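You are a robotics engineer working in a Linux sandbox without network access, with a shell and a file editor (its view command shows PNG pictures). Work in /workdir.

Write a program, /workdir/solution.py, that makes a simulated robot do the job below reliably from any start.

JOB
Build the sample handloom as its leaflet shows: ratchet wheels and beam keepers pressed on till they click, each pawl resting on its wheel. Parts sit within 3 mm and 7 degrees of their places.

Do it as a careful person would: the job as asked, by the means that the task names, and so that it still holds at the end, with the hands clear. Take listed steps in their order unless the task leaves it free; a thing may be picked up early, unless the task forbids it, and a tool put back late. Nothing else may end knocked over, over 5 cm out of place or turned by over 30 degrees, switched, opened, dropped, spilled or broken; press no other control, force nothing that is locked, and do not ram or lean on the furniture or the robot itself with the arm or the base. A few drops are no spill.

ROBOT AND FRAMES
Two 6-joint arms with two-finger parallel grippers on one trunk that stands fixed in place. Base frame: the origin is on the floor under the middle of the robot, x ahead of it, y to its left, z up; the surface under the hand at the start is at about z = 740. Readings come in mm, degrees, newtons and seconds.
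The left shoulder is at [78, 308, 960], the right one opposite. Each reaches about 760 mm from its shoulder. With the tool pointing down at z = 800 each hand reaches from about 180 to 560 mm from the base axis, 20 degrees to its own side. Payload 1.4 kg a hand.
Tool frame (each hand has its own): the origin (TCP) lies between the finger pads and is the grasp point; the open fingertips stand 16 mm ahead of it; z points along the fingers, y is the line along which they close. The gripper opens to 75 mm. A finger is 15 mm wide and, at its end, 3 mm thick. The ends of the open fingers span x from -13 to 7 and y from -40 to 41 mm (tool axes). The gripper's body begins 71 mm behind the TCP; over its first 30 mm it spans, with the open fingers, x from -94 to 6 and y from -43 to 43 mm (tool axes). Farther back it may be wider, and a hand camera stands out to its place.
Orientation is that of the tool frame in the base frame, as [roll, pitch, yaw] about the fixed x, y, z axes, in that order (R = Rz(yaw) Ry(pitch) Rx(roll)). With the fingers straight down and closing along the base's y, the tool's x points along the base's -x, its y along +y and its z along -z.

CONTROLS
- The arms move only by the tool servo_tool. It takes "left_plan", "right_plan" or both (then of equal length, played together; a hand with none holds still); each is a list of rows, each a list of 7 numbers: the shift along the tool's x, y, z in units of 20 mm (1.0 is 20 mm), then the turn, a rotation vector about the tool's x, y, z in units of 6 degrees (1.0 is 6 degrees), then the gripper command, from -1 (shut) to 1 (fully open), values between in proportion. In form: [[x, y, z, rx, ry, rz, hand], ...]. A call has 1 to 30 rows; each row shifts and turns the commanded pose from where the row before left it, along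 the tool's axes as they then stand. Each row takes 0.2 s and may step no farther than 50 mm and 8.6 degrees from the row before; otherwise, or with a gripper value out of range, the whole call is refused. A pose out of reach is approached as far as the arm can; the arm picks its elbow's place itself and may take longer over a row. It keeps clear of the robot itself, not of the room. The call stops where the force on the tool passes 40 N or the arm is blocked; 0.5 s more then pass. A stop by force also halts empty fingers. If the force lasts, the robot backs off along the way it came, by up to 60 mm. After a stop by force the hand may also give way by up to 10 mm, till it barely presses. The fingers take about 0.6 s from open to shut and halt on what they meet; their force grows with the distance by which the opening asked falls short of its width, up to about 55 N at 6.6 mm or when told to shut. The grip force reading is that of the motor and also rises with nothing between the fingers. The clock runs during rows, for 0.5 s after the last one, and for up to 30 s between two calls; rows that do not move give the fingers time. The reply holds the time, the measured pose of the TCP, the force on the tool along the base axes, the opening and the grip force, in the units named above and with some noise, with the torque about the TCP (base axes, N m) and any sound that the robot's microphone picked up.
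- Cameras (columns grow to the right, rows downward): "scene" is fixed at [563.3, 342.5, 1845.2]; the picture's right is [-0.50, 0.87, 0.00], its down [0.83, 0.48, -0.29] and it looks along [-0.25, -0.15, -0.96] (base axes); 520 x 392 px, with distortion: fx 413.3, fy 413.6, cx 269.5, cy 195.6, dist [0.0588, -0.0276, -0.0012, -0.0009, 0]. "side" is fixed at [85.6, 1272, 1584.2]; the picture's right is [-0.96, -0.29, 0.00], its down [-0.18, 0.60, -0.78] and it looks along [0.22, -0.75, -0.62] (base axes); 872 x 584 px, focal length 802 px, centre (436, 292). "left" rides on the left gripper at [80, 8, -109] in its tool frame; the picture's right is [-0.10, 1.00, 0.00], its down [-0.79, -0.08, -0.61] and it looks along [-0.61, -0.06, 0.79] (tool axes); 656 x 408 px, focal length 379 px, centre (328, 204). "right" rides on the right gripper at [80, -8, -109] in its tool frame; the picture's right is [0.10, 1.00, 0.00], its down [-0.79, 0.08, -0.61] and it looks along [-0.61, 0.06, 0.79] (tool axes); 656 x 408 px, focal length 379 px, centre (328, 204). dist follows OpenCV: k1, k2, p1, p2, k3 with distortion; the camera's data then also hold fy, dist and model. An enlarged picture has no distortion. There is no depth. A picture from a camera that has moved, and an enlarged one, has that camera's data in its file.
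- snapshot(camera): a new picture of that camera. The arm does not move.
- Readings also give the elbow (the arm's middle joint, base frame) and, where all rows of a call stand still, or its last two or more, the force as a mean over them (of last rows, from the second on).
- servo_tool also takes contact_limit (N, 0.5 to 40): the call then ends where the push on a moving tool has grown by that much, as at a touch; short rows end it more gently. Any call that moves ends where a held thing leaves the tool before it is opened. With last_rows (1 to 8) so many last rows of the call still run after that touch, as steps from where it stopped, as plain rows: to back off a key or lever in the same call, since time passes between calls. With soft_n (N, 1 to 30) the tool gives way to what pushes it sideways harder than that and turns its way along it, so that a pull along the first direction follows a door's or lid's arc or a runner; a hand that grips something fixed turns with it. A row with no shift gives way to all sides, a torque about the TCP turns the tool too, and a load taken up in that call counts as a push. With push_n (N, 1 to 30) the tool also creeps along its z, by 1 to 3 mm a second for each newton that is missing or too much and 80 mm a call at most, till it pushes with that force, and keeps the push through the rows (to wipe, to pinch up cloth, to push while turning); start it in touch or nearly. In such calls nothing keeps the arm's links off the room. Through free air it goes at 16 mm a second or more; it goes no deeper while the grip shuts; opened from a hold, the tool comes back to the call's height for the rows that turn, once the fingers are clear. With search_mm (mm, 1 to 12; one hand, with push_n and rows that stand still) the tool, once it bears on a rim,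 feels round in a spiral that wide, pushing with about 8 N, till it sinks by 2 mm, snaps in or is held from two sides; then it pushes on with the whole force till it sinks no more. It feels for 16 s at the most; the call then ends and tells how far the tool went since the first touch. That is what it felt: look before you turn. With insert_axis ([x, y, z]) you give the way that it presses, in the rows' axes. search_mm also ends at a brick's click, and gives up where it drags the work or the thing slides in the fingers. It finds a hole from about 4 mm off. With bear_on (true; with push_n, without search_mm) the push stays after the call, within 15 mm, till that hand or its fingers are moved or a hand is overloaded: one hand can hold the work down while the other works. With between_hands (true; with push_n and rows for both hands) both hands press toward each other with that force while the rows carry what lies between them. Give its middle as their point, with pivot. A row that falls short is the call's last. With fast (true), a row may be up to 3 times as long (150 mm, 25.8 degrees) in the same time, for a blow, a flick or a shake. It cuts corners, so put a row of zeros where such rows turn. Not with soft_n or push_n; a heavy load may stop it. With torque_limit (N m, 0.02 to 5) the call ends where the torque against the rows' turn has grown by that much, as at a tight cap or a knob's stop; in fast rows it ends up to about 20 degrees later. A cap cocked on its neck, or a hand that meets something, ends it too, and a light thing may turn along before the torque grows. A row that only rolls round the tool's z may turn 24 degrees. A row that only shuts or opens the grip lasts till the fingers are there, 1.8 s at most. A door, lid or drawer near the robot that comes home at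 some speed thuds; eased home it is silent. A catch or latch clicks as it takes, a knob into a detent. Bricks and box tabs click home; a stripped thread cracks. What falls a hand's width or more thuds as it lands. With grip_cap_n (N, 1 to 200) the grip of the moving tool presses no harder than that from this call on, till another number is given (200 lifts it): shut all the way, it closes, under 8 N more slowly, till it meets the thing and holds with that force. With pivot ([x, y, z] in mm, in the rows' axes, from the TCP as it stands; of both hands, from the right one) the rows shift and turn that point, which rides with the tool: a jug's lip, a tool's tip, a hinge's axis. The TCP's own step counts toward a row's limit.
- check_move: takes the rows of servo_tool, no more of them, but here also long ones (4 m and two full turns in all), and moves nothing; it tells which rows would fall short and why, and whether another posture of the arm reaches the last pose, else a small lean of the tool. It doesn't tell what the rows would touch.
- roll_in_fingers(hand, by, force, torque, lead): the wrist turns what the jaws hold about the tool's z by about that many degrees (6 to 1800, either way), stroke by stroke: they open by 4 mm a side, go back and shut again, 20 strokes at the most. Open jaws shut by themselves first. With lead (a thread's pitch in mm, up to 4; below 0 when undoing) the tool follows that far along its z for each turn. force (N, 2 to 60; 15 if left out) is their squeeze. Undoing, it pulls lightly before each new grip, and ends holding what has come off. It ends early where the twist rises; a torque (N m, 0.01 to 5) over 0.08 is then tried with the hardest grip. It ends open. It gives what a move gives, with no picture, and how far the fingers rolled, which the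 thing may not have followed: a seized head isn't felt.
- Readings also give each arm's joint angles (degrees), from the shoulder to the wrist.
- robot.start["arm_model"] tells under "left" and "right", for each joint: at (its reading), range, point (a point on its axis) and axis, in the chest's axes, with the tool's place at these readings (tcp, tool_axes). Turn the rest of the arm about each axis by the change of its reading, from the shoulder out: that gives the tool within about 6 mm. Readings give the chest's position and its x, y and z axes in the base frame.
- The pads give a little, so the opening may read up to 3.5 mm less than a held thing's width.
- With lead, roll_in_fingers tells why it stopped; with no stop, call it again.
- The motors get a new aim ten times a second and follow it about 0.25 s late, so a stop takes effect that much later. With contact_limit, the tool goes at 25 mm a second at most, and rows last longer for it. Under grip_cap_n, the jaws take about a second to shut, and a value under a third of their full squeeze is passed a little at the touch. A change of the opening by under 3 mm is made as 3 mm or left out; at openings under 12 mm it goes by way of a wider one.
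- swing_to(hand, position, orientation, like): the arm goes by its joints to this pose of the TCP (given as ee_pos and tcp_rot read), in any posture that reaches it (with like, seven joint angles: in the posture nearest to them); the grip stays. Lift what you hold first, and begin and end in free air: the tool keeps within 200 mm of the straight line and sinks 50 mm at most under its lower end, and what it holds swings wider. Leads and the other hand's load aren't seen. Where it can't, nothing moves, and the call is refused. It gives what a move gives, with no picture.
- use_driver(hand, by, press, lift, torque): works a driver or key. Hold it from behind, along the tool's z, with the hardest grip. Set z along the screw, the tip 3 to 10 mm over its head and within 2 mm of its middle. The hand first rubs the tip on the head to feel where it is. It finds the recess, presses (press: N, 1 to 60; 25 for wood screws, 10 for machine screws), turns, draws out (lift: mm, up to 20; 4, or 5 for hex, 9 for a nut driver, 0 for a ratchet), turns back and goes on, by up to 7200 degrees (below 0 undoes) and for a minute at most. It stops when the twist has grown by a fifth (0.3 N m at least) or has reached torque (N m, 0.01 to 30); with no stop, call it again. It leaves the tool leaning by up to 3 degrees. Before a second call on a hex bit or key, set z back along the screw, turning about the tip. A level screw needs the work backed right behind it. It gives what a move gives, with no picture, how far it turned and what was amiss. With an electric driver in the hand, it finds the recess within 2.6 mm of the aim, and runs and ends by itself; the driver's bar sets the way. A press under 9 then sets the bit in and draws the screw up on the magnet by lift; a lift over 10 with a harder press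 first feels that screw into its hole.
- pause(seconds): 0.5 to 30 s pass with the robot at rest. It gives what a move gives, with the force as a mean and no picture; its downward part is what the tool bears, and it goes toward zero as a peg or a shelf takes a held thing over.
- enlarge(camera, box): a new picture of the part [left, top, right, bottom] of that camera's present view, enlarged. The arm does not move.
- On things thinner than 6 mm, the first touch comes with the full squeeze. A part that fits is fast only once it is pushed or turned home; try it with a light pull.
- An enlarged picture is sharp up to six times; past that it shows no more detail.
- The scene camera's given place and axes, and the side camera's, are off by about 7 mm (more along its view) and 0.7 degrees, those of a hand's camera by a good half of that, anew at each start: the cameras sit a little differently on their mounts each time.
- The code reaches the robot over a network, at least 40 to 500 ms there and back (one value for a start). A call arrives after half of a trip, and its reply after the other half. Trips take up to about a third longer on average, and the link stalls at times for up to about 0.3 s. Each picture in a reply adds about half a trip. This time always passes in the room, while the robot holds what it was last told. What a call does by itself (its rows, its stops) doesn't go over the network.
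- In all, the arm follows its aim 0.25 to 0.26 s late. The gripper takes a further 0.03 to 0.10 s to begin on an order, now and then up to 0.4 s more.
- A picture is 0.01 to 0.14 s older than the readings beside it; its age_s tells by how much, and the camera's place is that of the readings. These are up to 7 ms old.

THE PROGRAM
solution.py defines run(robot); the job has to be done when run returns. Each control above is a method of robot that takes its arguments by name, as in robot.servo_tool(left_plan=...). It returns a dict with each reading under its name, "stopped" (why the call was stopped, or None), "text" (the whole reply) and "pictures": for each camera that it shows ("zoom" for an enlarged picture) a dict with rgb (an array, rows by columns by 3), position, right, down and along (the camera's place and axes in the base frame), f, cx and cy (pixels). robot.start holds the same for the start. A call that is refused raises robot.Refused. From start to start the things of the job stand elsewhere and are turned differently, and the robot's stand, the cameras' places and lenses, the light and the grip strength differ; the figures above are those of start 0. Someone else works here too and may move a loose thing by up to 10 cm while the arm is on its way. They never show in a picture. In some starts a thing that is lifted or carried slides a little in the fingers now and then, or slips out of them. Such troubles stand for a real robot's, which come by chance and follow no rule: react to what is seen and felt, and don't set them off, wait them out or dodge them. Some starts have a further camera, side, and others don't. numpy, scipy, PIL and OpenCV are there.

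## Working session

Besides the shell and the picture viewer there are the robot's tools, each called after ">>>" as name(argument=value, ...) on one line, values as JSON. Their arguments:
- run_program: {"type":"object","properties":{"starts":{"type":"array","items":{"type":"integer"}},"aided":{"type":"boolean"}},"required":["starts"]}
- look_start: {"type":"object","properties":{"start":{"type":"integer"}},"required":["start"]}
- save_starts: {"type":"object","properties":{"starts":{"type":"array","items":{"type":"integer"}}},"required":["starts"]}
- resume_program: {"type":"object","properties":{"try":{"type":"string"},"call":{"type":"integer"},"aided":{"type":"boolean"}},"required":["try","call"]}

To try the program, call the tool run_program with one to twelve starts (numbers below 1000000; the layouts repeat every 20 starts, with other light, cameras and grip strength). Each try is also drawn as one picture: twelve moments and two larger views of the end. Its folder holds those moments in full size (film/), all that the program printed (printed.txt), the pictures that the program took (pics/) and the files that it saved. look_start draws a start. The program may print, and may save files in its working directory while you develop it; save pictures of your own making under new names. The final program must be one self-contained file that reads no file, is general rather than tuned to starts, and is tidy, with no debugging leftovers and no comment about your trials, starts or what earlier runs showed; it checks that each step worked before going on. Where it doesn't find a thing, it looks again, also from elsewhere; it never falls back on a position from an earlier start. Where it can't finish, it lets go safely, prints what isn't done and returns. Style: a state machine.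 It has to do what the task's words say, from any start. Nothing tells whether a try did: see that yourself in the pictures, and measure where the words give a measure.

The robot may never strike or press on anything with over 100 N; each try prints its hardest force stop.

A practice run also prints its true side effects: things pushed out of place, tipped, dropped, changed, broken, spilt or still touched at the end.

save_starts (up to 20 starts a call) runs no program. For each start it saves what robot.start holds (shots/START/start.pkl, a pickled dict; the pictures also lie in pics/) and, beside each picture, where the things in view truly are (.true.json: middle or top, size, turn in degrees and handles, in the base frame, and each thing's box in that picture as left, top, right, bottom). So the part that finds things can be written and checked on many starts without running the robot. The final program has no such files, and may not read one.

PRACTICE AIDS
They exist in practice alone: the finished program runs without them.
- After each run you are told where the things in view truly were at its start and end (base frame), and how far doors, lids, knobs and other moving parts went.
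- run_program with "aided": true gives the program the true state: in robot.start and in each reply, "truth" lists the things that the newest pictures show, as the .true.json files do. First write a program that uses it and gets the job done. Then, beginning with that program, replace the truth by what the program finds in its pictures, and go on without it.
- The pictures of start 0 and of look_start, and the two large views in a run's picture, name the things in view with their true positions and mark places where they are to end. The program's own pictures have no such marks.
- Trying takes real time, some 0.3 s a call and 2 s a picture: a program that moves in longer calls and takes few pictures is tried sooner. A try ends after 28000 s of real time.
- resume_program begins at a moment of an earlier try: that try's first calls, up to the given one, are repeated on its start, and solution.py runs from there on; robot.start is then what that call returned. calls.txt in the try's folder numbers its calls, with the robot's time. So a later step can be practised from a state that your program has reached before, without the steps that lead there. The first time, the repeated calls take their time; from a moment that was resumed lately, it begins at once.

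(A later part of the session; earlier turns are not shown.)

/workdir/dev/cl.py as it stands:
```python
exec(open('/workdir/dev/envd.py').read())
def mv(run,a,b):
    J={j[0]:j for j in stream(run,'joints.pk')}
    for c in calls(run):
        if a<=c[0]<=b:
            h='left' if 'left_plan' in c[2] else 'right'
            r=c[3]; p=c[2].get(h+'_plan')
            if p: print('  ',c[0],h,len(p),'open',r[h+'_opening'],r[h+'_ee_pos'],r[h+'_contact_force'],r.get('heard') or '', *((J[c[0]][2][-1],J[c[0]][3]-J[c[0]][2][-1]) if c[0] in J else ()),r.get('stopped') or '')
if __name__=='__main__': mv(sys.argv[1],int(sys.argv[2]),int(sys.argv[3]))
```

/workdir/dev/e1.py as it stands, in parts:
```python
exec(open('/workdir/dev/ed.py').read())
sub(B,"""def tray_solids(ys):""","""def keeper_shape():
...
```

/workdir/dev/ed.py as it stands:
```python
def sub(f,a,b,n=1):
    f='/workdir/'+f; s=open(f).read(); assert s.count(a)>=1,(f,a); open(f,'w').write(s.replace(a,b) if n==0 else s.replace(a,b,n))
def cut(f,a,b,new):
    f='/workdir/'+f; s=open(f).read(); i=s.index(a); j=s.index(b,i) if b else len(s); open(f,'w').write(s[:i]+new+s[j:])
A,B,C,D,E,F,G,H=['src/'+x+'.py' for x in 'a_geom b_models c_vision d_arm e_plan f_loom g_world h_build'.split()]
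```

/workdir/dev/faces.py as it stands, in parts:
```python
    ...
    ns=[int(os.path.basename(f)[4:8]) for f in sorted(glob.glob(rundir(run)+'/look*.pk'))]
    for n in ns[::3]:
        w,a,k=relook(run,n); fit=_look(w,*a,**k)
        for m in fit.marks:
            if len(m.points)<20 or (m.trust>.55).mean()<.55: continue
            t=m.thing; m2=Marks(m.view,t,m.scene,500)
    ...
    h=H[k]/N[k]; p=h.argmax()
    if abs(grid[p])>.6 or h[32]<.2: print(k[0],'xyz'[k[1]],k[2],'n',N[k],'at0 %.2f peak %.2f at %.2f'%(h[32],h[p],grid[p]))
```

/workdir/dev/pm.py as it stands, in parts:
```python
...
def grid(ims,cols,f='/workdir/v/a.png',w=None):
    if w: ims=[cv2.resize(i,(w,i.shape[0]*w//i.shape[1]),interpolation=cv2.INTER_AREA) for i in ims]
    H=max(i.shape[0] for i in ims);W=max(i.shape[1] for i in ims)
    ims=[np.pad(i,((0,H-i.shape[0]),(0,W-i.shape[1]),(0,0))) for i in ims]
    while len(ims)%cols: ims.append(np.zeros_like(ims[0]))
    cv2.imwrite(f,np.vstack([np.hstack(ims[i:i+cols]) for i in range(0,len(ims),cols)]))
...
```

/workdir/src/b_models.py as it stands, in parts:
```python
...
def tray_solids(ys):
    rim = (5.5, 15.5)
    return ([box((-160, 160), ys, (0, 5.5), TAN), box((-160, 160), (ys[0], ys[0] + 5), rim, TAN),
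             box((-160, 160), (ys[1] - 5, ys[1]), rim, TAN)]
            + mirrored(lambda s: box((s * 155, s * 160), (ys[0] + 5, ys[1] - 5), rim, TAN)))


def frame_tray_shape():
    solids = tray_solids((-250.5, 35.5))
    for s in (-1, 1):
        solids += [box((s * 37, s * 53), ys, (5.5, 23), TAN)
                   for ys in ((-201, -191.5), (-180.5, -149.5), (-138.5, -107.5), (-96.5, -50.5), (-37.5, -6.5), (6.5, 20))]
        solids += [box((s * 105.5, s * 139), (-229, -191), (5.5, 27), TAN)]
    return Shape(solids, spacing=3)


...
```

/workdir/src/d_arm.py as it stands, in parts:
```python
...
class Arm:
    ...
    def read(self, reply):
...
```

View /workdir/v/a.png

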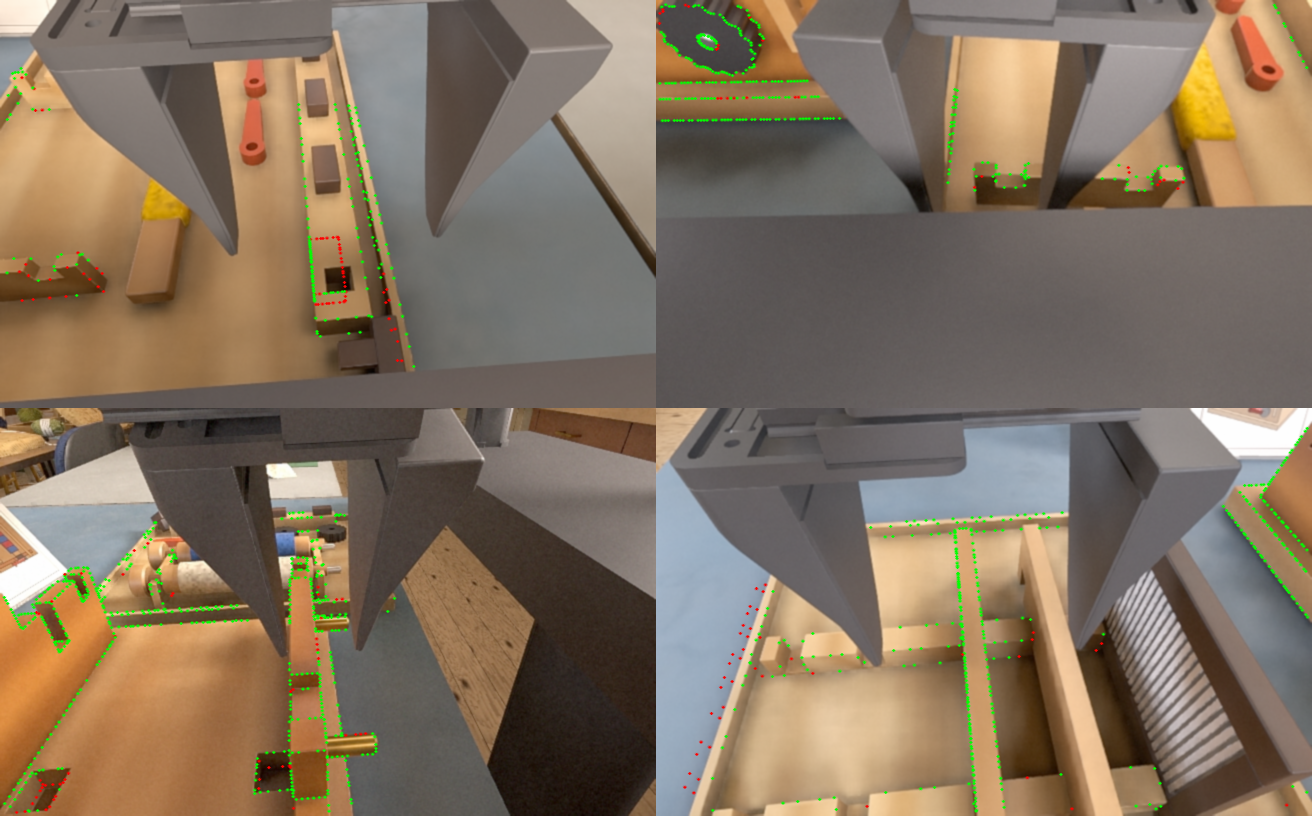

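```bash
cd /workdir && python3 - <<'E'
exec(open('/workdir/dev/ed.py').read())
sub(B,"tray_solids((-250.5, 35.5))","tray_solids((-250, 30))")
s=open('/workdir/dev/faces.py').read()
s=s.replace("for n in ns[::3]:","for n in ns[::2][:26]+ns[-14:-8]:").replace("if len(m.points)<20 or","if m.thing.name not in sys.argv[1:] or len(m.points)<20 or").replace("if abs(grid[p])>.6 or h[32]<.2:","if 1:")
open('/workdir/dev/faces.py','w').write(s)
E
time python3 dev/faces.py "frame tray" base
```

```text
base x -160.0 n 4215 at0 0.65 peak 0.66 at -0.25
base x -145.5 n 227 at0 0.49 peak 0.57 at -0.50
base x -12.5 n 656 at0 0.44 peak 0.44 at 0.00
base x 12.5 n 848 at0 0.39 peak 0.39 at 0.00
base x 145.5 n 153 at0 0.53 peak 0.56 at 0.25
base x 160.0 n 3318 at0 0.70 peak 0.70 at 0.00
base y -105.0 n 4064 at0 0.66 peak 0.66 at 0.00
base y -91.5 n 2623 at0 0.51 peak 0.51 at 0.00
base y -78.5 n 3763 at0 0.54 peak 0.54 at 0.00
base y -74.5 n 478 at0 0.43 peak 0.43 at 0.00
base y -53.5 n 650 at0 0.45 peak 0.45 at 0.00
base y 53.5 n 634 at0 0.41 peak 0.41 at 0.00
base y 74.5 n 345 at0 0.43 peak 0.43 at 0.00
base y 78.5 n 3837 at0 0.57 peak 0.57 at 0.00
base y 91.5 n 2604 at0 0.49 peak 0.51 at 0.25
base y 105.0 n 5613 at0 0.67 peak 0.67 at 0.00
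base z -19.5 n 1182 at0 0.80 peak 0.80 at 0.00
base z -14.0 n 450 at0 0.22 peak 0.23 at -0.50
base z 0.0 n 11750 at0 0.65 peak 0.65 at 0.00
frame tray x -160.0 n 1057 at0 0.78 peak 0.78 at 0.00
frame tray x -155.0 n 1532 at0 0.60 peak 0.61 at -0.25
frame tray x -139.0 n 250 at0 0.52 peak 0.52 at 0.00
frame tray x -105.5 n 431 at0 0.41 peak 0.41 at 0.00
frame tray x -53.0 n 1415 at0 0.46 peak 0.46 at 0.00
frame tray x -37.0 n 1422 at0 0.48 peak 0.50 at -0.25
frame tray x 37.0 n 2652 at0 0.36 peak 0.37 at 0.25
frame tray x 53.0 n 1234 at0 0.44 peak 0.44 at 0.00
frame tray x 105.5 n 1156 at0 0.44 peak 0.45 at -0.25
frame tray x 139.0 n 432 at0 0.50 peak 0.51 at 0.25
frame tray x 155.0 n 3245 at0 0.54 peak 0.54 at 0.00
frame tray x 160.0 n 2017 at0 0.78 peak 0.78 at 0.00
frame tray y -250.0 n 4368 at0 0.84 peak 0.84 at 0.00
frame tray y -245.0 n 4545 at0 0.60 peak 0.61 at -0.25
frame tray y -229.0 n 984 at0 0.48 peak 0.50 at 0.25
frame tray y -201.0 n 676 at0 0.46 peak 0.49 at 0.25
frame tray y -191.5 n 333 at0 0.53 peak 0.60 at -0.50
frame tray y -191.0 n 724 at0 0.46 peak 0.46 at 0.00
frame tray y -180.5 n 431 at0 0.31 peak 0.34 at 0.25
frame tray y -149.5 n 115 at0 0.45 peak 0.49 at -0.50
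frame tray y -138.5 n 344 at0 0.24 peak 0.24 at 0.00
frame tray y -107.5 n 149 at0 0.55 peak 0.60 at -0.25
frame tray y -96.5 n 402 at0 0.25 peak 0.31 at 0.75
frame tray y -50.5 n 183 at0 0.50 peak 0.56 at -0.25
frame tray y -37.5 n 463 at0 0.30 peak 0.38 at 0.50
frame tray y -6.5 n 256 at0 0.58 peak 0.60 at -0.25
frame tray y 6.5 n 554 at0 0.25 peak 0.32 at 0.50
frame tray y 20.0 n 228 at0 0.18 peak 0.53 at -5.00
frame tray y 25.0 n 2103 at0 0.57 peak 0.57 at 0.00
frame tray y 30.0 n 1112 at0 0.84 peak 0.84 at 0.00
frame tray z 0.0 n 709 at0 0.66 peak 0.66 at 0.00
frame tray z 5.5 n 3903 at0 0.53 peak 0.54 at 0.25
frame tray z 15.5 n 10289 at0 0.66 peak 0.66 at 0.00
frame tray z 23.0 n 2626 at0 0.48 peak 0.49 at 0.25
frame tray z 27.0 n 1474 at0 0.41 peak 0.43 at 0.25
real	3m5.920s
user	3m1.212s
sys	0m3.623s
```

```bash
cd /workdir && python3 - <<'E'
exec(open('/workdir/dev/ed.py').read())
sub(B,"(6.5, 20))]","(6.5, 15))]")
E
for s in 95 89 72 96; do n=$(grep "SETBACK the fingers missed" runs/051_start$s/log.txt | head -1 | cut -d' ' -f1); echo "--- $s $n"; grep -v TEXT runs/051_start$s/log.txt | awk -v n=$n '$1>=n-22 && $1<=n+30' | grep -E "PLAN|EXAMINE|== |fit.*(keeper|pawl) 0|SETB" | cut -c1-150 | head -16; python3 dev/cl.py 051_start$s $((n-7)) $n | cut -c1-90; done
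```

```text
--- 95 1168
1153 == release keeper clock 1800 real 1759
1155 == check keeper clock 1803 real 1760
1158    fit 158  sc 783 cam [-0.3  0.  -0.3] 0.2 | keeper 0.89/201 [ 0.3 -0.1  0.3] 2.3 | fittings tray 0.80/295 [-0.2  0.6  0. ] 0.2 | base 0.92/207 
1158 == choose keeper clock 1803 real 1769
1158 == plan pawl clock 1803 real 1769
1158    PLAN pawl 7.5 [('right', 'pass'), ('left', 'place')]
1158 == spot pawl clock 1803 real 1770
1162 == grasp pawl clock 1816 real 1776
1168    SETBACK the fingers missed the pawl
1168 == recover pawl clock 1824 real 1779
1173 == search pawl clock 1830 real 1781
1175    fit 160  sc 122 cam [-0.  0.  0.] 0.0 | fittings tray 0.81/253 [-0.3 -3.7  0. ] 0.3 | shuttle 0.75/126 [-0.3 -3.7  0. ] 0.3 | pawl 0.00/58  | 
1176    fit 161  sc 422 cam [-0.  0.  0.] 0.0 | base 0.84/248 [1.2 1.6 0. ] 0.5 | cloth beam 0.63/137 [ 0.5  1.6 -0. ] 0.5 | warp beam 0.81/216  | whe
1186    EXAMINE ('0.16', 'from', array([ 359.6, -131.1,  751.1]), 'to', array([ 335.2, -151.8,  750.9]), 'up', [-0.11, 0.75, 0.65])
1190    fit 165  sc 97 cam [ 0.3 -2.1  1.2] 0.3 | fittings tray 0.75/166 [-0.3 -0.2  0. ] 0.2 | base 0.69/83 [ 0.5 -0.1  0. ] 0.0 | pinned side 0.89/6
1193    fit 166  sc 104 cam [-0.5 -1.3 -0.6] 0.4 | fittings tray 0.77/166 [0.2 0.3 0. ] 0.1 | base 0.96/69 [-0.3 -1.   0. ] 0.1 | frame tray 1.00/3  |
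   1161 right 15 open 74.9 [377.7, -133.8, 812.7] [1.0, -0.2, 3.0]  [ 25.7  37.8  93.7  50
   1163 right 3 open 28.1 [377.5, -134.1, 811.9] [0.1, 0.4, -0.3]  [ 25.7  37.8  93.7  50.
   1164 right 3 open 28.1 [375.5, -133.7, 785.9] [-5.5, -3.4, 1.8]  [ 25.5  41.2  94.8  46
   1165 right 2 open 28.1 [377.0, -134.0, 770.7] [-1.9, 0.4, 0.5]  [ 25.6  43.3  95.7  43.
   1166 right 1 open 28.1 [375.2, -134.7, 768.5] [-0.1, 0.1, 0.9]  [ 25.6  43.3  95.7  43.
   1167 right 1 open 28.1 [375.5, -134.5, 767.5] [0.0, 0.3, 1.7]  [ 25.6  43.3  95.7  43.3
   1168 right 3 open 0.0 [374.4, -134.7, 766.9] [-1.7, -0.7, 0.3]  [ 25.6  43.3  95.7  43.
--- 89 908
895 == plan keeper clock 1322 real 1117
895    PLAN keeper 0.3 [('left', 'place')]
895 == spot keeper clock 1322 real 1120
900    fit 119  sc 93 cam [-0.5 -1.  -2.7] 0.3 | keeper 0.87/77 [ 1.5  3.3 -0.1] 1.1 | fittings tray 0.70/158 [1.1 0.6 0. ] 0.1 | base 0.93/71  | pinn
902    fit 120  sc 103 cam [-0.7 -0.4 -0.1] 0.2 | keeper 0.86/74 [ 0.2  0.5 -0.1] 0.9 | fittings tray 0.74/159 [0.5 0.3 0. ] 0.1 | base 0.94/79  | pin
902 == grasp keeper clock 1341 real 1134
908    SETBACK the fingers missed the keeper
908 == recover keeper clock 1349 real 1137
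913 == search keeper clock 1355 real 1139
916    fit 121  sc 173 cam [-0.  0.  0.] 0.0 | fittings tray 0.84/268 [-2.1 -5.   0. ] 0.1 | shuttle 0.71/139 [-2.1 -5.   0. ] 0.1 | pawl 0.97/64  | p
927    EXAMINE ('0.87', 'from', array([398.1, -40.4, 776.8]), 'to', array([396.9, -40.4, 763.2]), 'up', [0.01, -0.0, 1.0])
927 == plan keeper clock 1381 real 1195
927    PLAN keeper 0.7 [('left', 'place')]
927 == spot keeper clock 1381 real 1198
936 == grasp keeper clock 1415 real 1216
   901 left 1 open 74.9 [401.7, -47.8, 847.3] [-8.7, 9.7, -0.3]  [-50.7  55.7  53.   70.1 
   903 left 3 open 24.8 [401.6, -48.1, 846.8] [-1.5, 1.7, -0.4]  [-50.7  55.7  53.   70.1 
   904 left 3 open 24.8 [402.9, -48.4, 820.9] [-8.2, 10.0, 0.2]  [-50.4  58.4  54.1  67.3 
   905 left 1 open 24.8 [404.8, -47.8, 819.1] [-2.6, 2.7, 0.0]  [-50.4  58.4  54.1  67.3  
   906 left 2 open 24.8 [404.8, -49.0, 803.8] [1.1, -1.2, -0.2]  [-50.5  59.4  56.4  64.1 
   907 left 1 open 24.8 [403.9, -48.3, 801.2] [0.3, -0.6, 1.0]  [-50.5  59.4  56.4  64.1  
   908 left 3 open 0.0 [404.1, -47.9, 801.4] [0.0, 0.0, 0.0]  [-50.5  59.4  56.4  64.1   0
--- 72 1232
1216 == plan keeper clock 1834 real 1646
1216    PLAN keeper 0.4 [('left', 'place')]
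1216 == spot keeper clock 1834 real 1647
1220    fit 157  sc 110 cam [ 1.3 -0.9  0.6] 0.4 | keeper 0.86/63 [-3.7 -2.5 -0.1] 0.7 | fittings tray 0.81/160 [-0.9 -1.1  0. ] 0.0 | base 0.70/104  
1223    fit 158  sc 110 cam [-0.1  1.1  0.7] 0.2 | keeper 0.86/65 [-1.1 -0.7 -0.1] 0.6 | fittings tray 0.78/161 [ 0.6 -0.5  0. ] 0.1 | base 0.72/105  
1223 == grasp keeper clock 1851 real 1660
1232    SETBACK the fingers missed the keeper
1232 == recover keeper clock 1862 real 1663
1237 == search keeper clock 1868 real 1665
1239    fit 159  sc 133 cam [ 0.  0. -0.] 0.0 | fittings tray 0.84/261 [-1.  -4.6  0. ] 0.3 | shuttle 0.57/139 [-1.  -4.6  0. ] 0.3 | pawl 0.98/64  | 
1240    fit 160  sc 370 cam [ 0.  0. -0.] 0.0 | base 0.69/239 [-0.1  0.6  0. ] 0.1 | cloth beam 0.89/129 [-0.1  0.7  0. ] 0.1 | warp beam 0.69/227  | 
1246    fit 162  sc 191 cam [-0.8 -0.2  0.4] 0.2 | fittings tray 0.73/162 [0.8 0.1 0. ] 0.1 | base 0.82/109 [-0.4  0.1  0. ] 0.1 | plain side 0.80/5  
1249    fit 163  sc 90 cam [-1.1 -0.6  0.8] 0.3 | fittings tray 0.73/164 [0.3 0.2 0. ] 0.0 | base 1.00/12 [ 0.2 -0.3  0. ] 0.3 | pinned side 0.59/90  
1250    EXAMINE ('0.91', 'from', array([334.6,  31.4, 774.2]), 'to', array([339. ,  37.4, 762.8]), 'up', [0.0, 0.0, 1.0])
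1250 == plan keeper clock 1893 real 1739
1250    PLAN keeper 1.0 [('left', 'place')]
   1225 left 3 open 24.8 [340.3, 32.2, 816.8] [0.4, -0.1, 1.0]  [-38.3  38.6  91.9  50.6  
   1226 left 1 open 24.8 [338.5, 33.5, 813.4] [0.8, -0.5, 0.5]  [-38.3  38.6  91.9  50.6  
   1227 left 2 open 24.8 [339.2, 32.1, 795.0] [0.9, 0.7, 1.2]  [-38.2  40.6  93.1  47.4   
   1228 left 1 open 24.8 [337.8, 33.4, 793.3] [-3.1, 2.4, 0.6]  [-38.2  40.6  93.1  47.4  
   1229 left 1 open 24.8 [338.0, 33.9, 793.8] [-2.0, 2.3, 0.9]  [-38.2  40.6  93.1  47.4  
   1230 left 1 open 24.8 [339.9, 33.1, 794.9] [3.6, -3.9, -1.1]  [-38.2  40.6  93.1  47.4 
   1231 left 1 open 24.8 [338.6, 33.7, 794.9] [-0.3, -0.4, -0.6]  [-38.2  40.6  93.1  47.4
   1232 left 3 open 0.0 [338.3, 33.7, 794.2] [0.4, 0.7, -0.5]  [-38.2  40.6  93.1  47.4   
--- 96 1351
1333    fit 168  sc 102 cam [-0.3 -4.2 -0.8] 0.2 | fittings tray 0.93/161 [-0.1  1.8  0. ] 0.0 | base 0.97/92 [0.3 1.6 0. ] 0.1 | plain side 0.85/53  
1337    EXAMINE ('0.93', 'from', array([ 422.8, -239.8,  767.1]), 'to', array([ 421.9, -239.4,  767.7]), 'up', [-0.01, 0.03, 1.0])
1337 == plan keeper clock 1997 real 2017
1337    PLAN keeper 8.9 [('left', 'place')]
1337 == spot keeper clock 1997 real 2022
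1342    fit 170  sc 73 cam [-0.1  0.5 -1.6] 0.4 | keeper 0.95/64 [ 1.   1.2 -0.4] 0.5 | fittings tray 0.96/161 [ 0.4 -2.3  0. ] 0.2 0.7s
1342 == grasp keeper clock 2027 real 2031
1351    SETBACK the fingers missed the keeper
1351 == recover keeper clock 2038 real 2036
1356 == search keeper clock 2044 real 2038
1359    fit 171  sc 180 cam [0. 0. 0.] 0.0 | fittings tray 0.90/266 [ 0.5 -0.6  0. ] 0.1 | shuttle 0.90/136 [ 0.5 -0.6  0. ] 0.1 | pawl 0.98/58  | paw
1360    fit 172  sc 403 cam [0. 0. 0.] 0.0 | base 0.88/261 [-0.  0.  0.] 0.0 | cloth beam 0.70/145 [0. 0. 0.] 0.0 | warp beam 0.58/224  | wheel 0.79/1
1366    fit 174  sc 104 cam [-0.5 -3.4 -1.1] 0.2 | fittings tray 0.92/162 [-0.1  1.5  0. ] 0.0 | base 0.96/92 [0.4 1.4 0. ] 0.2 | plain side 0.89/53  
1370    EXAMINE ('0.92', 'from', array([ 423.7, -238.8,  767.3]), 'to', array([ 424.2, -241.8,  767.7]), 'up', [-0.01, 0.03, 1.0])
1370 == plan keeper clock 2067 real 2089
1370    PLAN keeper 8.8 [('right', 'put down')]
   1344 left 3 open 38.1 [440.4, -198.6, 807.1] [-4.4, 5.4, 0.5]  [-47.4  67.   50.6  23.8
   1345 left 1 open 38.1 [433.3, -201.5, 801.0] [-6.8, 7.0, 0.8]  [-47.4  67.   50.6  23.8
   1346 left 2 open 38.1 [436.7, -215.9, 795.7] [-6.7, 8.2, 1.6]  [-48.3  71.6  44.1  25.2
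   1347 left 1 open 38.1 [436.6, -216.5, 795.5] [-9.2, 10.5, 3.8]  [-48.3  71.6  44.1  25.
   1348 left 1 open 38.1 [436.6, -216.5, 795.3] [-9.5, 10.6, 4.2]  [-48.3  71.6  44.1  25.
   1349 left 1 open 38.1 [436.5, -216.6, 795.4] [3.4, -0.4, 3.7]  [-48.3  71.6  44.1  25.2
   1350 left 1 open 38.1 [436.1, -216.7, 795.0] [-5.1, 7.7, 3.2]  [-48.3  71.6  44.1  25.2
   1351 left 3 open 0.0 [433.3, -216.9, 794.0] [-0.2, 1.9, 3.1]  [-48.3  71.6  44.1  25.2 
```

```bash
cd /workdir && wc -l src/*.py && cat src/g_world.py
```

```text
    11 src/0_head.py
   213 src/a_geom.py
   142 src/b_models.py
   344 src/c_vision.py
   270 src/d_arm.py
   121 src/e_plan.py
   347 src/f_loom.py
   387 src/g_world.py
   738 src/h_build.py
  2573 total
# ---------------------------------------------------------------- what is where

class World:
    """The arms and the things as far as they are known, and the ways of looking at them."""

    def __init__(self, robot):
        self.robot = robot
        self.arms = [Arm(robot, name) for name in ('left', 'right')]
        self.trunk = Thing('trunk', TRUNK, pose())
        self.things = [Thing('table', SHAPES['table'], flat(0, 0, TABLE)), self.trunk, Thing('shoulders', SHOULDERS, pose())]
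        self.overhead, self.built, self.anchors = None, {}, {}

    def named(self, name):
        return [t for t in self.things if t.name == name]

    @property
    def base(self):
        return self.named('base')[0]

    @property
    def holders(self):
        return [t for t in self.things if t.name in FLOORS]

    def riders(self, holder):
        return [holder] + [t for t in self.things if t.holder is holder]

    def other(self, arm):
        return next(a for a in self.arms if a is not arm)

    def nearest(self, point):
        return min(self.arms, key=lambda arm: np.linalg.norm(arm.nominal[:3, 3] - point))

    def holder_under(self, part):
        """The tray or base that a part lies on, if any."""
        return next((t for t in self.holders
                     if (np.abs(apply(inv(t.T) @ part.T, part.shape.middle) - t.shape.middle)
                         < (t.shape.high - t.shape.low) / 2)[:2].all()), None)

    def build_in(self, part, seat):
        self.built[part], part.T, part.holder = seat, self.base.T @ seat, self.base

    def bodies(self):
        return [t for arm in self.arms for t in arm.body()]

    def mover(self, arm, opening=None):
        things = self.things + self.other(arm).body()
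        return Mover(arm, things, max(arm.opening, arm.asked) if opening is None else opening, arm.load, arm.grip)

    def travel(self, arm, q):
        arm.watching = False
        arm.play(self.mover(arm).rows(arm.aim, q))
        if apart(arm.tool, arm.aimed)[0] > 12:
            arm.aim = arm.q

    def reach(self, arm, tool):
        """Takes the tool from anywhere to a pose in free air."""
        arm.local = np.eye(4)
        q = arm.joints(tool)
        if not np.isfinite(strain(q)):
            raise Setback('out of reach')
        self.travel(arm, q)

    def park(self, arm):
        arm.local = np.eye(4)
        if np.abs(arm.aim - arm.parked).max() > 1:
            self.travel(arm, arm.parked)

    def zoomed(self, camera, T, point=None, size=None):
        """A view from a camera at T: all of it, or the part that is size mm high round a point."""
        whole = View(self.robot.start['pictures'][camera], T)
        middle, extent = whole.size / 2, whole.size
        if point is not None:
            middle, depth = whole.project(point)
            extent = whole.size * np.clip(size * whole.f / depth / whole.size[1], 1 / 6, 1)
        corner = np.clip(middle - extent / 2, 0, whole.size - extent)
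        reply = self.robot.enlarge(camera=camera, box=np.r_[corner, corner + extent].round().astype(int).tolist())
        return View(reply['pictures']['zoom'], T)

    def sliding(self, holder, shift, degrees):
        return Freedom(self.riders(holder), apply(holder.T, holder.shape.middle), (shift, shift, 0), (0, 0, degrees))

    def unseen(self, things):
        """All that may hide some things from above."""
        return [t for t in self.things if t not in things] + self.bodies()

    def locate(self, view, holder, centre, span, yaws):
        """Looks for a tray, the base or the leaflet, with what it holds, up to span from centre."""
        things, level, options = self.riders(holder), TABLE - holder.shape.low[2], []
        group, known = [(t.shape, inv(holder.T) @ t.T) for t in things], self.unseen(things)

        def put(T):
            for thing, (_, local) in zip(things, group):
                thing.T = T @ local
        taken = [apply(t.T, t.shape.middle) for t in self.holders if t is not holder]
        found = [T for _, T in hunt(view, group, known, (*centre, level), span, 8, yaws, 24)
                 if all(np.linalg.norm((apply(T, holder.shape.middle) - point)[:2]) > 200 for point in taken)]
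        before = holder.T
        for T in found[:4]:
            put(hunt(view, group, known, T[:3, 3], (60, 60), 4, heading(T) + np.arange(-8, 9, 2), 1)[0][1])
            fit = Fit([view], things, known + things, [Freedom(things, holder.T[:3, 3], (8, 8, 0), (0, 0, 2)),
                                                       Freedom(things, holder.T[:3, 3], (0, 0, 6), (0.6, 0.6, 0))], 24)
            if fit.support[holder] > 0.4:
                options.append((fit.score, flat(*holder.T[:2, 3], level, heading(holder.T))))
        put(max(options, key=lambda option: option[0], default=(0, before))[1])
        if not options:
            raise Setback(f'the {holder.name} is not to be seen')

    def survey(self):
        """Finds the big things in the picture from above, and that camera's true pose with them."""
        del self.things[3:]
        self.overhead = camera_pose(self.robot.start['pictures']['scene'])
        whole = self.zoomed('scene', self.overhead)
        for name, yaws in (('fittings tray', range(0, 360, 8)), ('base', range(0, 180, 8)),
                           ('frame tray', range(0, 360, 8)), ('leaflet', range(-48, 49, 8))):
            holder = Thing(name, SHAPES[name], pose())
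            self.things += [holder] + [Thing(kind, SHAPES[kind], T, holder) for kind, T in PACKING.get(name, [])]
            self.locate(whole, holder, (520, 250), (350, 750), yaws)
        views = [whole] + [self.zoomed('scene', self.overhead, apply(t.T, t.shape.middle), 380) for t in self.holders]
        big, middle = self.holders + self.named('leaflet'), self.base.T[:3, 3]
        freedoms = [Freedom(views + self.things[3:], middle, (12, 12, 0), (0, 0, 0.7)),
                    Freedom(views, middle, (0, 0, 10), (0.7, 0.7, 0))]
        Fit(views, big + [self.trunk], self.things + self.bodies(), freedoms + [self.sliding(t, 4, 1) for t in big], 64)
        self.overhead, self.anchors = whole.T, {t: t.T for t in self.holders}

    def refit(self, holder):
        """Looks from above where a tray or the base stands now."""
        for _ in range(2):
            view = self.zoomed('scene', self.overhead, apply(holder.T, holder.shape.middle), 420)
            fit = Fit([view], self.riders(holder), self.things + self.bodies(), [self.sliding(holder, 5, 1.5)], 48)
            self.anchors[holder] = holder.T
            if fit.support[holder] > 0.6:
                return
            self.locate(self.zoomed('scene', self.overhead), holder, holder.T[:2, 3], (250, 250),
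                        heading(holder.T) + np.arange(-64, 65, 8))

    def vantage(self, arm, point, bearing, slope, distance):
        """The tool pose from which the hand's camera sees a point past the fingers; bearing is from the arm's foot."""
        x, y = point[:2] - arm.nominal[:2, 3]
        R = turn(Z, math.degrees(math.atan2(y, x)) + bearing) @ turn(Y, slope - 69) @ DOWN
        return pose(point - R @ (distance * turn(Y, -21) @ Z + arm.mount[:3, 3]), R)

    @staticmethod
    def find_mount(arm, pictures):
        """Finds where the camera sits on the hand by the fingers in some of its pictures."""
        fingers, nominal = [Thing('finger', shape, T[0]) for shape, T in hand_pieces(pose()[None], arm.opening)[:3]], arm.nominal_mount
        for spread in (1, 2):
            views = [View(picture, nominal) for picture in pictures]
            freedom = Freedom(views, nominal[:3, 3], spread * np.array((2.7, 2.7, 7)), 0.25, nominal[:3, :3])
            if min(Fit(views, fingers[:2], fingers, [freedom], 64 * spread ** 2).support.values()) > 0.65:
                arm.mount = views[0].T
                return

    def calibrate(self, arm):
        """Finds an arm's errors by how its camera sees the things from several postures, each unlike those before."""
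        tray = self.named('frame tray' if arm.side > 0 else 'fittings tray')[0]
        near, far, pictures, postures = apply(tray.T, tray.shape.middle), self.base.T[:3, 3], [], []
        stands = itertools.product((0, 40, -40, 75, -75), (55, 72, 42), (0.5, 0.0, 1.0), (400, 480))
        shots = np.array([self.vantage(arm, near + share * (far - near), bearing, slope, distance)
                          for bearing, slope, share, distance in stands])
        arm.forget()
        while len(arm.sightings) < 6 and len(pictures) < 10:
            qs = arm.joints(shots)
            qs = qs[strain(qs) < 3]
            lower = arm.joints(shifted(arm.links(qs)[3], (20, 0, -45)))
            qs = qs[self.mover(arm).room(np.where(np.isfinite(lower), lower, qs)) > 15]
            if not len(qs):
                break
            postures.append(max(qs, key=lambda q: min([40, *(np.abs(q - other).max() for other in postures)])))
            self.travel(arm, postures[-1])
            pictures.append(self.robot.snapshot(camera=arm.name)['pictures'][arm.name])
            self.find_mount(arm, pictures)
            view = View(pictures[-1], arm.tool @ arm.mount)
            riding = self.riding(arm, view)
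            seen = self.holders + [t for t in self.things if t.name.endswith(('side', 'beam'))]
            fit = Fit([view], seen, self.things + riding.members[1:] + self.other(arm).body(), [riding], 100, 150)
            if fit.share(seen) > 0.5:
                arm.learn(view.T, riding.basis @ fit.spread @ riding.basis.T)
        if len(arm.sightings) < 3 or arm.mount is arm.nominal_mount:
            raise Setback(f'the {arm.name} camera does not show the things')

    @staticmethod
    def riding(arm, view):
        """The freedom of a hand's camera, with all that rides with it."""
        freedom = Freedom([view] + arm.body()[:3] + ([arm.load] if arm.load else []), arm.tool[:3, 3], 1, 1)
        freedom.basis = arm.camera_doubt()
        return freedom.since(arm.camera(arm.q, arm.errors))

    def watch(self, arm, point, things, eye, slopes=(12, 25, 38, 52, 68)):
        """Brings a free hand to where its camera shows some things round a point, from another side than an eye."""
        arm.local, arm.watching, options = np.eye(4), False, []
        stands = itertools.product(range(-100, 101, 20), slopes, (250, 320, 400, 480, 560, 640))
        qs = arm.joints(np.array([self.vantage(arm, point, *stand) for stand in stands]))
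        qs = qs[strain(qs) < 2]
        qs = qs[self.mover(arm, OPEN).room(qs, 24.0) > 23] if len(qs) else qs
        points = [apply(t.T, t.shape.points) for t in things]
        points = [p[np.argsort(np.linalg.norm(p - point, axis=1))[:360:8]] for p in points]
        screens, sight = self.things + self.other(arm).body(), unit(point - eye)
        for q in qs:
            lens = (arm.links(q)[3, 0] @ arm.mount)[:3, 3]
            seen = [(cast(lens, p - lens, screens, lambda t: t.shape.fringe)[0] > 0.997).mean() + 0.02 for p in points]
            across = np.linalg.norm(np.cross(unit(point - lens), sight))
            options.append((seen[0] * np.mean(seen[1:] or 1) * across / (1 + strain(q) + np.abs(q - arm.aim).max() / 200), q))
        if options:
            self.travel(arm, max(options, key=lambda option: option[0])[1])
            arm.watching = True
            if arm.asked < OPEN:
                arm.jaws(OPEN)

    def show(self, point, thing, eye=None):
        """Has one hand watch a thing round a point, with the other one parked. Tells which, if either can."""
        for arm in (self.nearest(point), self.other(self.nearest(point))):
            self.park(self.other(arm))
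            self.watch(arm, point, [thing], self.overhead[:3, 3] if eye is None else eye, (35, 45, 55, 68))
            if arm.watching:
                return arm
        return None

    def play(self):
        """Puts the built parts back in their seats, and tells their freedoms in them."""
        axes, freedoms = self.base.T[:3, :3], []
        for part, seat in self.built.items():
            part.T = self.base.T @ seat
            freedoms.append(Freedom([part], part.T[:3, 3], *PLAY[part.name.split()[-1]], axes))
        rocking = [t for t in self.built if not t.name.endswith(('side', 'post', 'heddle'))]
        return freedoms + [Freedom(rocking, self.base.T[:3, 3], (0, 1.5, 0), 0, axes)]

    @staticmethod
    def slipping(arm, slack):
        """Puts a hand's load flush with the pads, and tells its freedom to slide on them by about slack mm."""
        tool, slipped = arm.tool, untwist(arm.grip @ inv(arm.flush), np.zeros(3)) * (1, 0, 1, 0, 1, 0)
        arm.load.T = tool @ twist(slipped, np.zeros(3)) @ arm.flush
        along_x, _, along_z = slack + 0.012 * np.ptp(apply(arm.grip, arm.load.shape.corners), axis=0)
        return Freedom([arm.load], tool[:3, 3], (along_x, 0.4, along_z), (0.5, 2 * slack, 0.5), tool[:3, :3])

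    def look(self, arm, parts=(), freedoms=(), starts=12, close=None, slack=1.5):
        """Fits the trays, the loom, the hand's load and some more parts to a picture from the hand.

        The part close is also looked at from above, and by the other hand if that is watching."""
        views, other = [View(self.robot.snapshot(camera=arm.name)['pictures'][arm.name], arm.tool @ arm.mount)], self.other(arm)
        riding, steady = self.riding(arm, views[0]), [*self.holders, *self.built]
        placing = [riding] + [self.sliding(t, 1.5, 0.4).since(self.anchors[t]) for t in self.holders]
        if close:
            field = apply(close.T, close.shape.middle), close.shape.reach + 170
            views.append(self.zoomed('scene', self.overhead, *field))
            if other.watching:
                views.append(self.zoomed(other.name, other.tool @ other.mount, *field))
                placing.append(self.riding(other, views[-1]))
        freedoms = [*placing, *freedoms, *self.play()] + ([self.slipping(arm, slack)] if arm.load else [])
        parts = list(dict.fromkeys(filter(None, [*parts, *steady, arm.load])))
        scene = self.things + riding.members[1:4] + arm.body()[3:] + other.body()
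        fit = Fit(views, parts, scene, freedoms, starts, 160)
        seen = sum(fit.count[t] for t in steady)
        if fit.share(steady) < 0.58 and seen > 30:
            for freedom in placing:
                freedom.basis = 3 * freedom.basis
            fit = Fit(views, parts, scene, freedoms, 64, 160)
        if close:
            self.anchors.update({t: t.T for t in self.holders if fit.shares(t, 50).get(views[1], 0) > 0.6})
        elif fit.share(steady) > 0.65 and seen > 120 and arm.unfamiliar:
            arm.learn(views[0].T, riding.basis @ fit.spread[:6, :6] @ riding.basis.T)
        for seeing, view in zip((arm, other), views[::2]):
            seeing.local = view.T @ inv(seeing.camera(seeing.q, seeing.errors))
        if arm.load:
            arm.grip = inv(arm.tool) @ arm.load.T
        return fit


class Search:
    """Finds a part anew that is not where it was thought to be."""

    TILE, LIKELY, SURE = 240.0, 0.45, 0.6

    def __init__(self, world, part, misses):
        """misses holds the points at which it was found before, to no avail."""
        self.world, self.part, self.shape, self.misses = world, part, part.shape, misses
        self.known, self.last = [t for t in world.things if t is not part], part.T
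        self.middle = np.r_[apply(part.T, self.shape.middle)[:2], TABLE + 15]
        self.ups = np.array([(T @ alike)[2, :3] for T in rests_of(part.name) for alike in kind_of(part.name).alike])
        self.packed = [t.T @ T for t in world.holders for kind, T in PACKING.get(t.name, []) if kind == part.name]

    def doubt(self, point):
        """Grows for each miss at a point, and far from the trays, the base and where the part was last."""
        far = min(np.linalg.norm(point - self.middle), *(t.shape.depth(apply(inv(t.T), [point]))[0] for t in self.world.holders))
        return 0.08 * sum(np.linalg.norm(point - miss) < 12 for miss in self.misses) + max(far - 50, 0) / 400

    def from_above(self, point, size):
        for arm in self.world.arms:
            self.world.park(arm)
        view = self.world.zoomed('scene', self.world.overhead, point, size)
        view.screens = self.world.bodies()
        return view

    def from_hand(self, point, size, eye=None):
        arm = self.world.show(point, Thing(self.part.name, self.shape, pose(point - self.shape.middle)), eye)
        if not arm:
            return None
        self.world.look(arm, starts=24)
        view = self.world.zoomed(arm.name, arm.tool @ arm.mount, point, size)
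        view.screens = arm.body()[:3]
        return view

    def guesses(self, seeing, centre):
        """The likeliest poses at which the part lies round centre, with their scores."""
        view = seeing(centre, self.TILE + 2.2 * self.shape.reach)
        if not view:
            return
        clues = Clues(view, self.known, self.shape, centre, 0.55 * self.TILE)
        for R in attitudes(self.part.name, False):
            chart = clues.chart(R)
            ray, height = clues.ray(chart), -((self.shape.corners - self.shape.middle) @ R[2]).min()
            point = view.eye + ray * (min(cast(view.eye, ray[None], self.known)[0][0], 2000) + height / min(ray[2], -0.1))
            if np.linalg.norm(point - centre) < self.TILE:
                yield chart.max() - self.doubt(point), pose(point - R @ self.shape.middle, R)

    def candidates(self, views, point):
        """Some poses round a point, unlike each other, that agree with the views."""
        shape, span = self.shape, 21 + self.shape.reach / 8
        clues = [Clues(view, self.known, shape, point, 1.5 * span) for view in views]
        grid = point + span * np.array(list(itertools.product(np.linspace(-1, 1, 19), repeat=3)))
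        grid = grid[grid[:, 2] > TABLE + 3]
        cells, Rs, found, poses = [c.cells(grid) for c in clues], attitudes(self.part.name, True), [], []
        for R in Rs[np.argsort([-clues[0].chart(R).max() for R in Rs])[:400]]:
            scores = sum(c.chart(R)[where] for c, where in zip(clues, cells))
            found.append((scores.max(), pose(grid[scores.argmax()] - R @ shape.middle, R)))
        for _, T in sorted(found, key=lambda option: -option[0]):
            if len(poses) < 10 and all(shape.depth(apply(inv(T) @ other, shape.corners)).max() > 3 for other in poses):
                poses.append(T)
        return poses

    def freedom(self):
        half = (self.shape.high - self.shape.low) / 2
        return Freedom([self.part], apply(self.part.T, self.shape.middle), 2.5, 180 / np.sqrt(half @ half - half ** 2), self.part.T[:3, :3])

    def polish(self, views, T, jolt=0.0):
        """Fits the part to the views, from about the pose T. Tells how well it fits and rests on things, and its pose."""
        part, cameras = self.part, [view.T for view in views]
        part.T = T
        self.freedom().move(jolt * np.ones(6))
        fit = Fit(views, [part], self.world.things, [self.freedom()] + [Freedom([v], v.eye, 0.8, 0) for v in views[1:]], 16, 140)
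        shares = [(marks.trust > 0.55).sum() / (len(marks.trust) + 8) for marks in fit.marks if len(marks.trust) > 8]
        for view, camera in zip(views, cameras):
            view.T = camera
        packed = any(apart(T, part.T)[0] < 4 for T in self.packed)
        gap = 0 if packed else Obstacles(self.known).room([(self.shape, part.T[None])], 30.0)[0]
        resting = 0.02 * np.sign((self.ups @ part.T[2, :3]).max() - 0.98) - max((gap - 2) / 25, (-gap - 2) / 10, 0)
        return sum(shares) / max(len(shares), 2) + resting, part.T

    def identify(self, views, guess):
        """The best of the poses round a guess, with its score."""
        packed = [T for T in self.packed if apart(T, guess)[0] < 30]
        options = [self.polish(views, T) for T in [guess, *packed, *self.candidates(views, apply(guess, self.shape.middle))]]
        rng = np.random.default_rng(0)
        for k in range(18):
            options.sort(key=lambda option: -option[0])
            options.append(self.polish(views, options[k % 3][1], rng.normal(size=6) * (k > 2)))
        score, T = max(options, key=lambda option: option[0])
        return score - self.doubt(apply(T, self.shape.middle)), T

    def examine(self, guess):
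        """Looks at a place from above, and with a hand from two sides."""
        point, size, self.part.T = apply(guess, self.shape.middle), 2 * self.shape.reach + 80, guess
        views = [self.from_above(point, size)]
        for _ in range(2):
            views += filter(None, [self.from_hand(point, size, views[-1].eye)])
        return self.identify(views, guess) if len(views) > 1 else (0.0, guess)

    def run(self):
        """Looks round where the part was last, then all over the table, and at last with the hands. Tells whether it found it."""
        world, across = self.world, unit(np.cross(self.world.overhead[:3, 0], Z))
        tiles = [self.middle + self.TILE * (i * across + j * np.cross(across, Z)) for i in range(-5, 6) for j in range(-5, 6)]
        tiles = sorted((p for p in tiles if p[0] > 80 and np.linalg.norm(p - world.nearest(p).nominal[:3, 3]) < 720),
                       key=lambda p: np.linalg.norm(p - self.middle))
        best, tried = (0.0, self.last), []
        guesses = [(np.inf, self.last)] if self.last[2, 3] < TABLE + 130 else []
        for seeing, centres in ((self.from_above, tiles[:1]), (self.from_above, tiles[1:]), (self.from_hand, tiles[:9])):
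            guesses += [guess for centre in centres for guess in self.guesses(seeing, centre)]
            enough = len(tried) + (3 if len(centres) == 1 else 4)
            for score, T in sorted(guesses, key=lambda guess: -guess[0]):
                point = apply(T, self.shape.middle)
                fresh = all(np.linalg.norm(point - other) > 20 for other in tried)
                if fresh and score >= self.LIKELY and len(tried) < enough and best[0] < self.SURE + 0.1:
                    tried.append(point)
                    best = max(best, self.examine(T), key=lambda option: option[0])
            if best[0] > self.SURE:
                break
        self.part.T = best[1] if best[0] > self.SURE else self.last
        return best[0] > self.SURE
```

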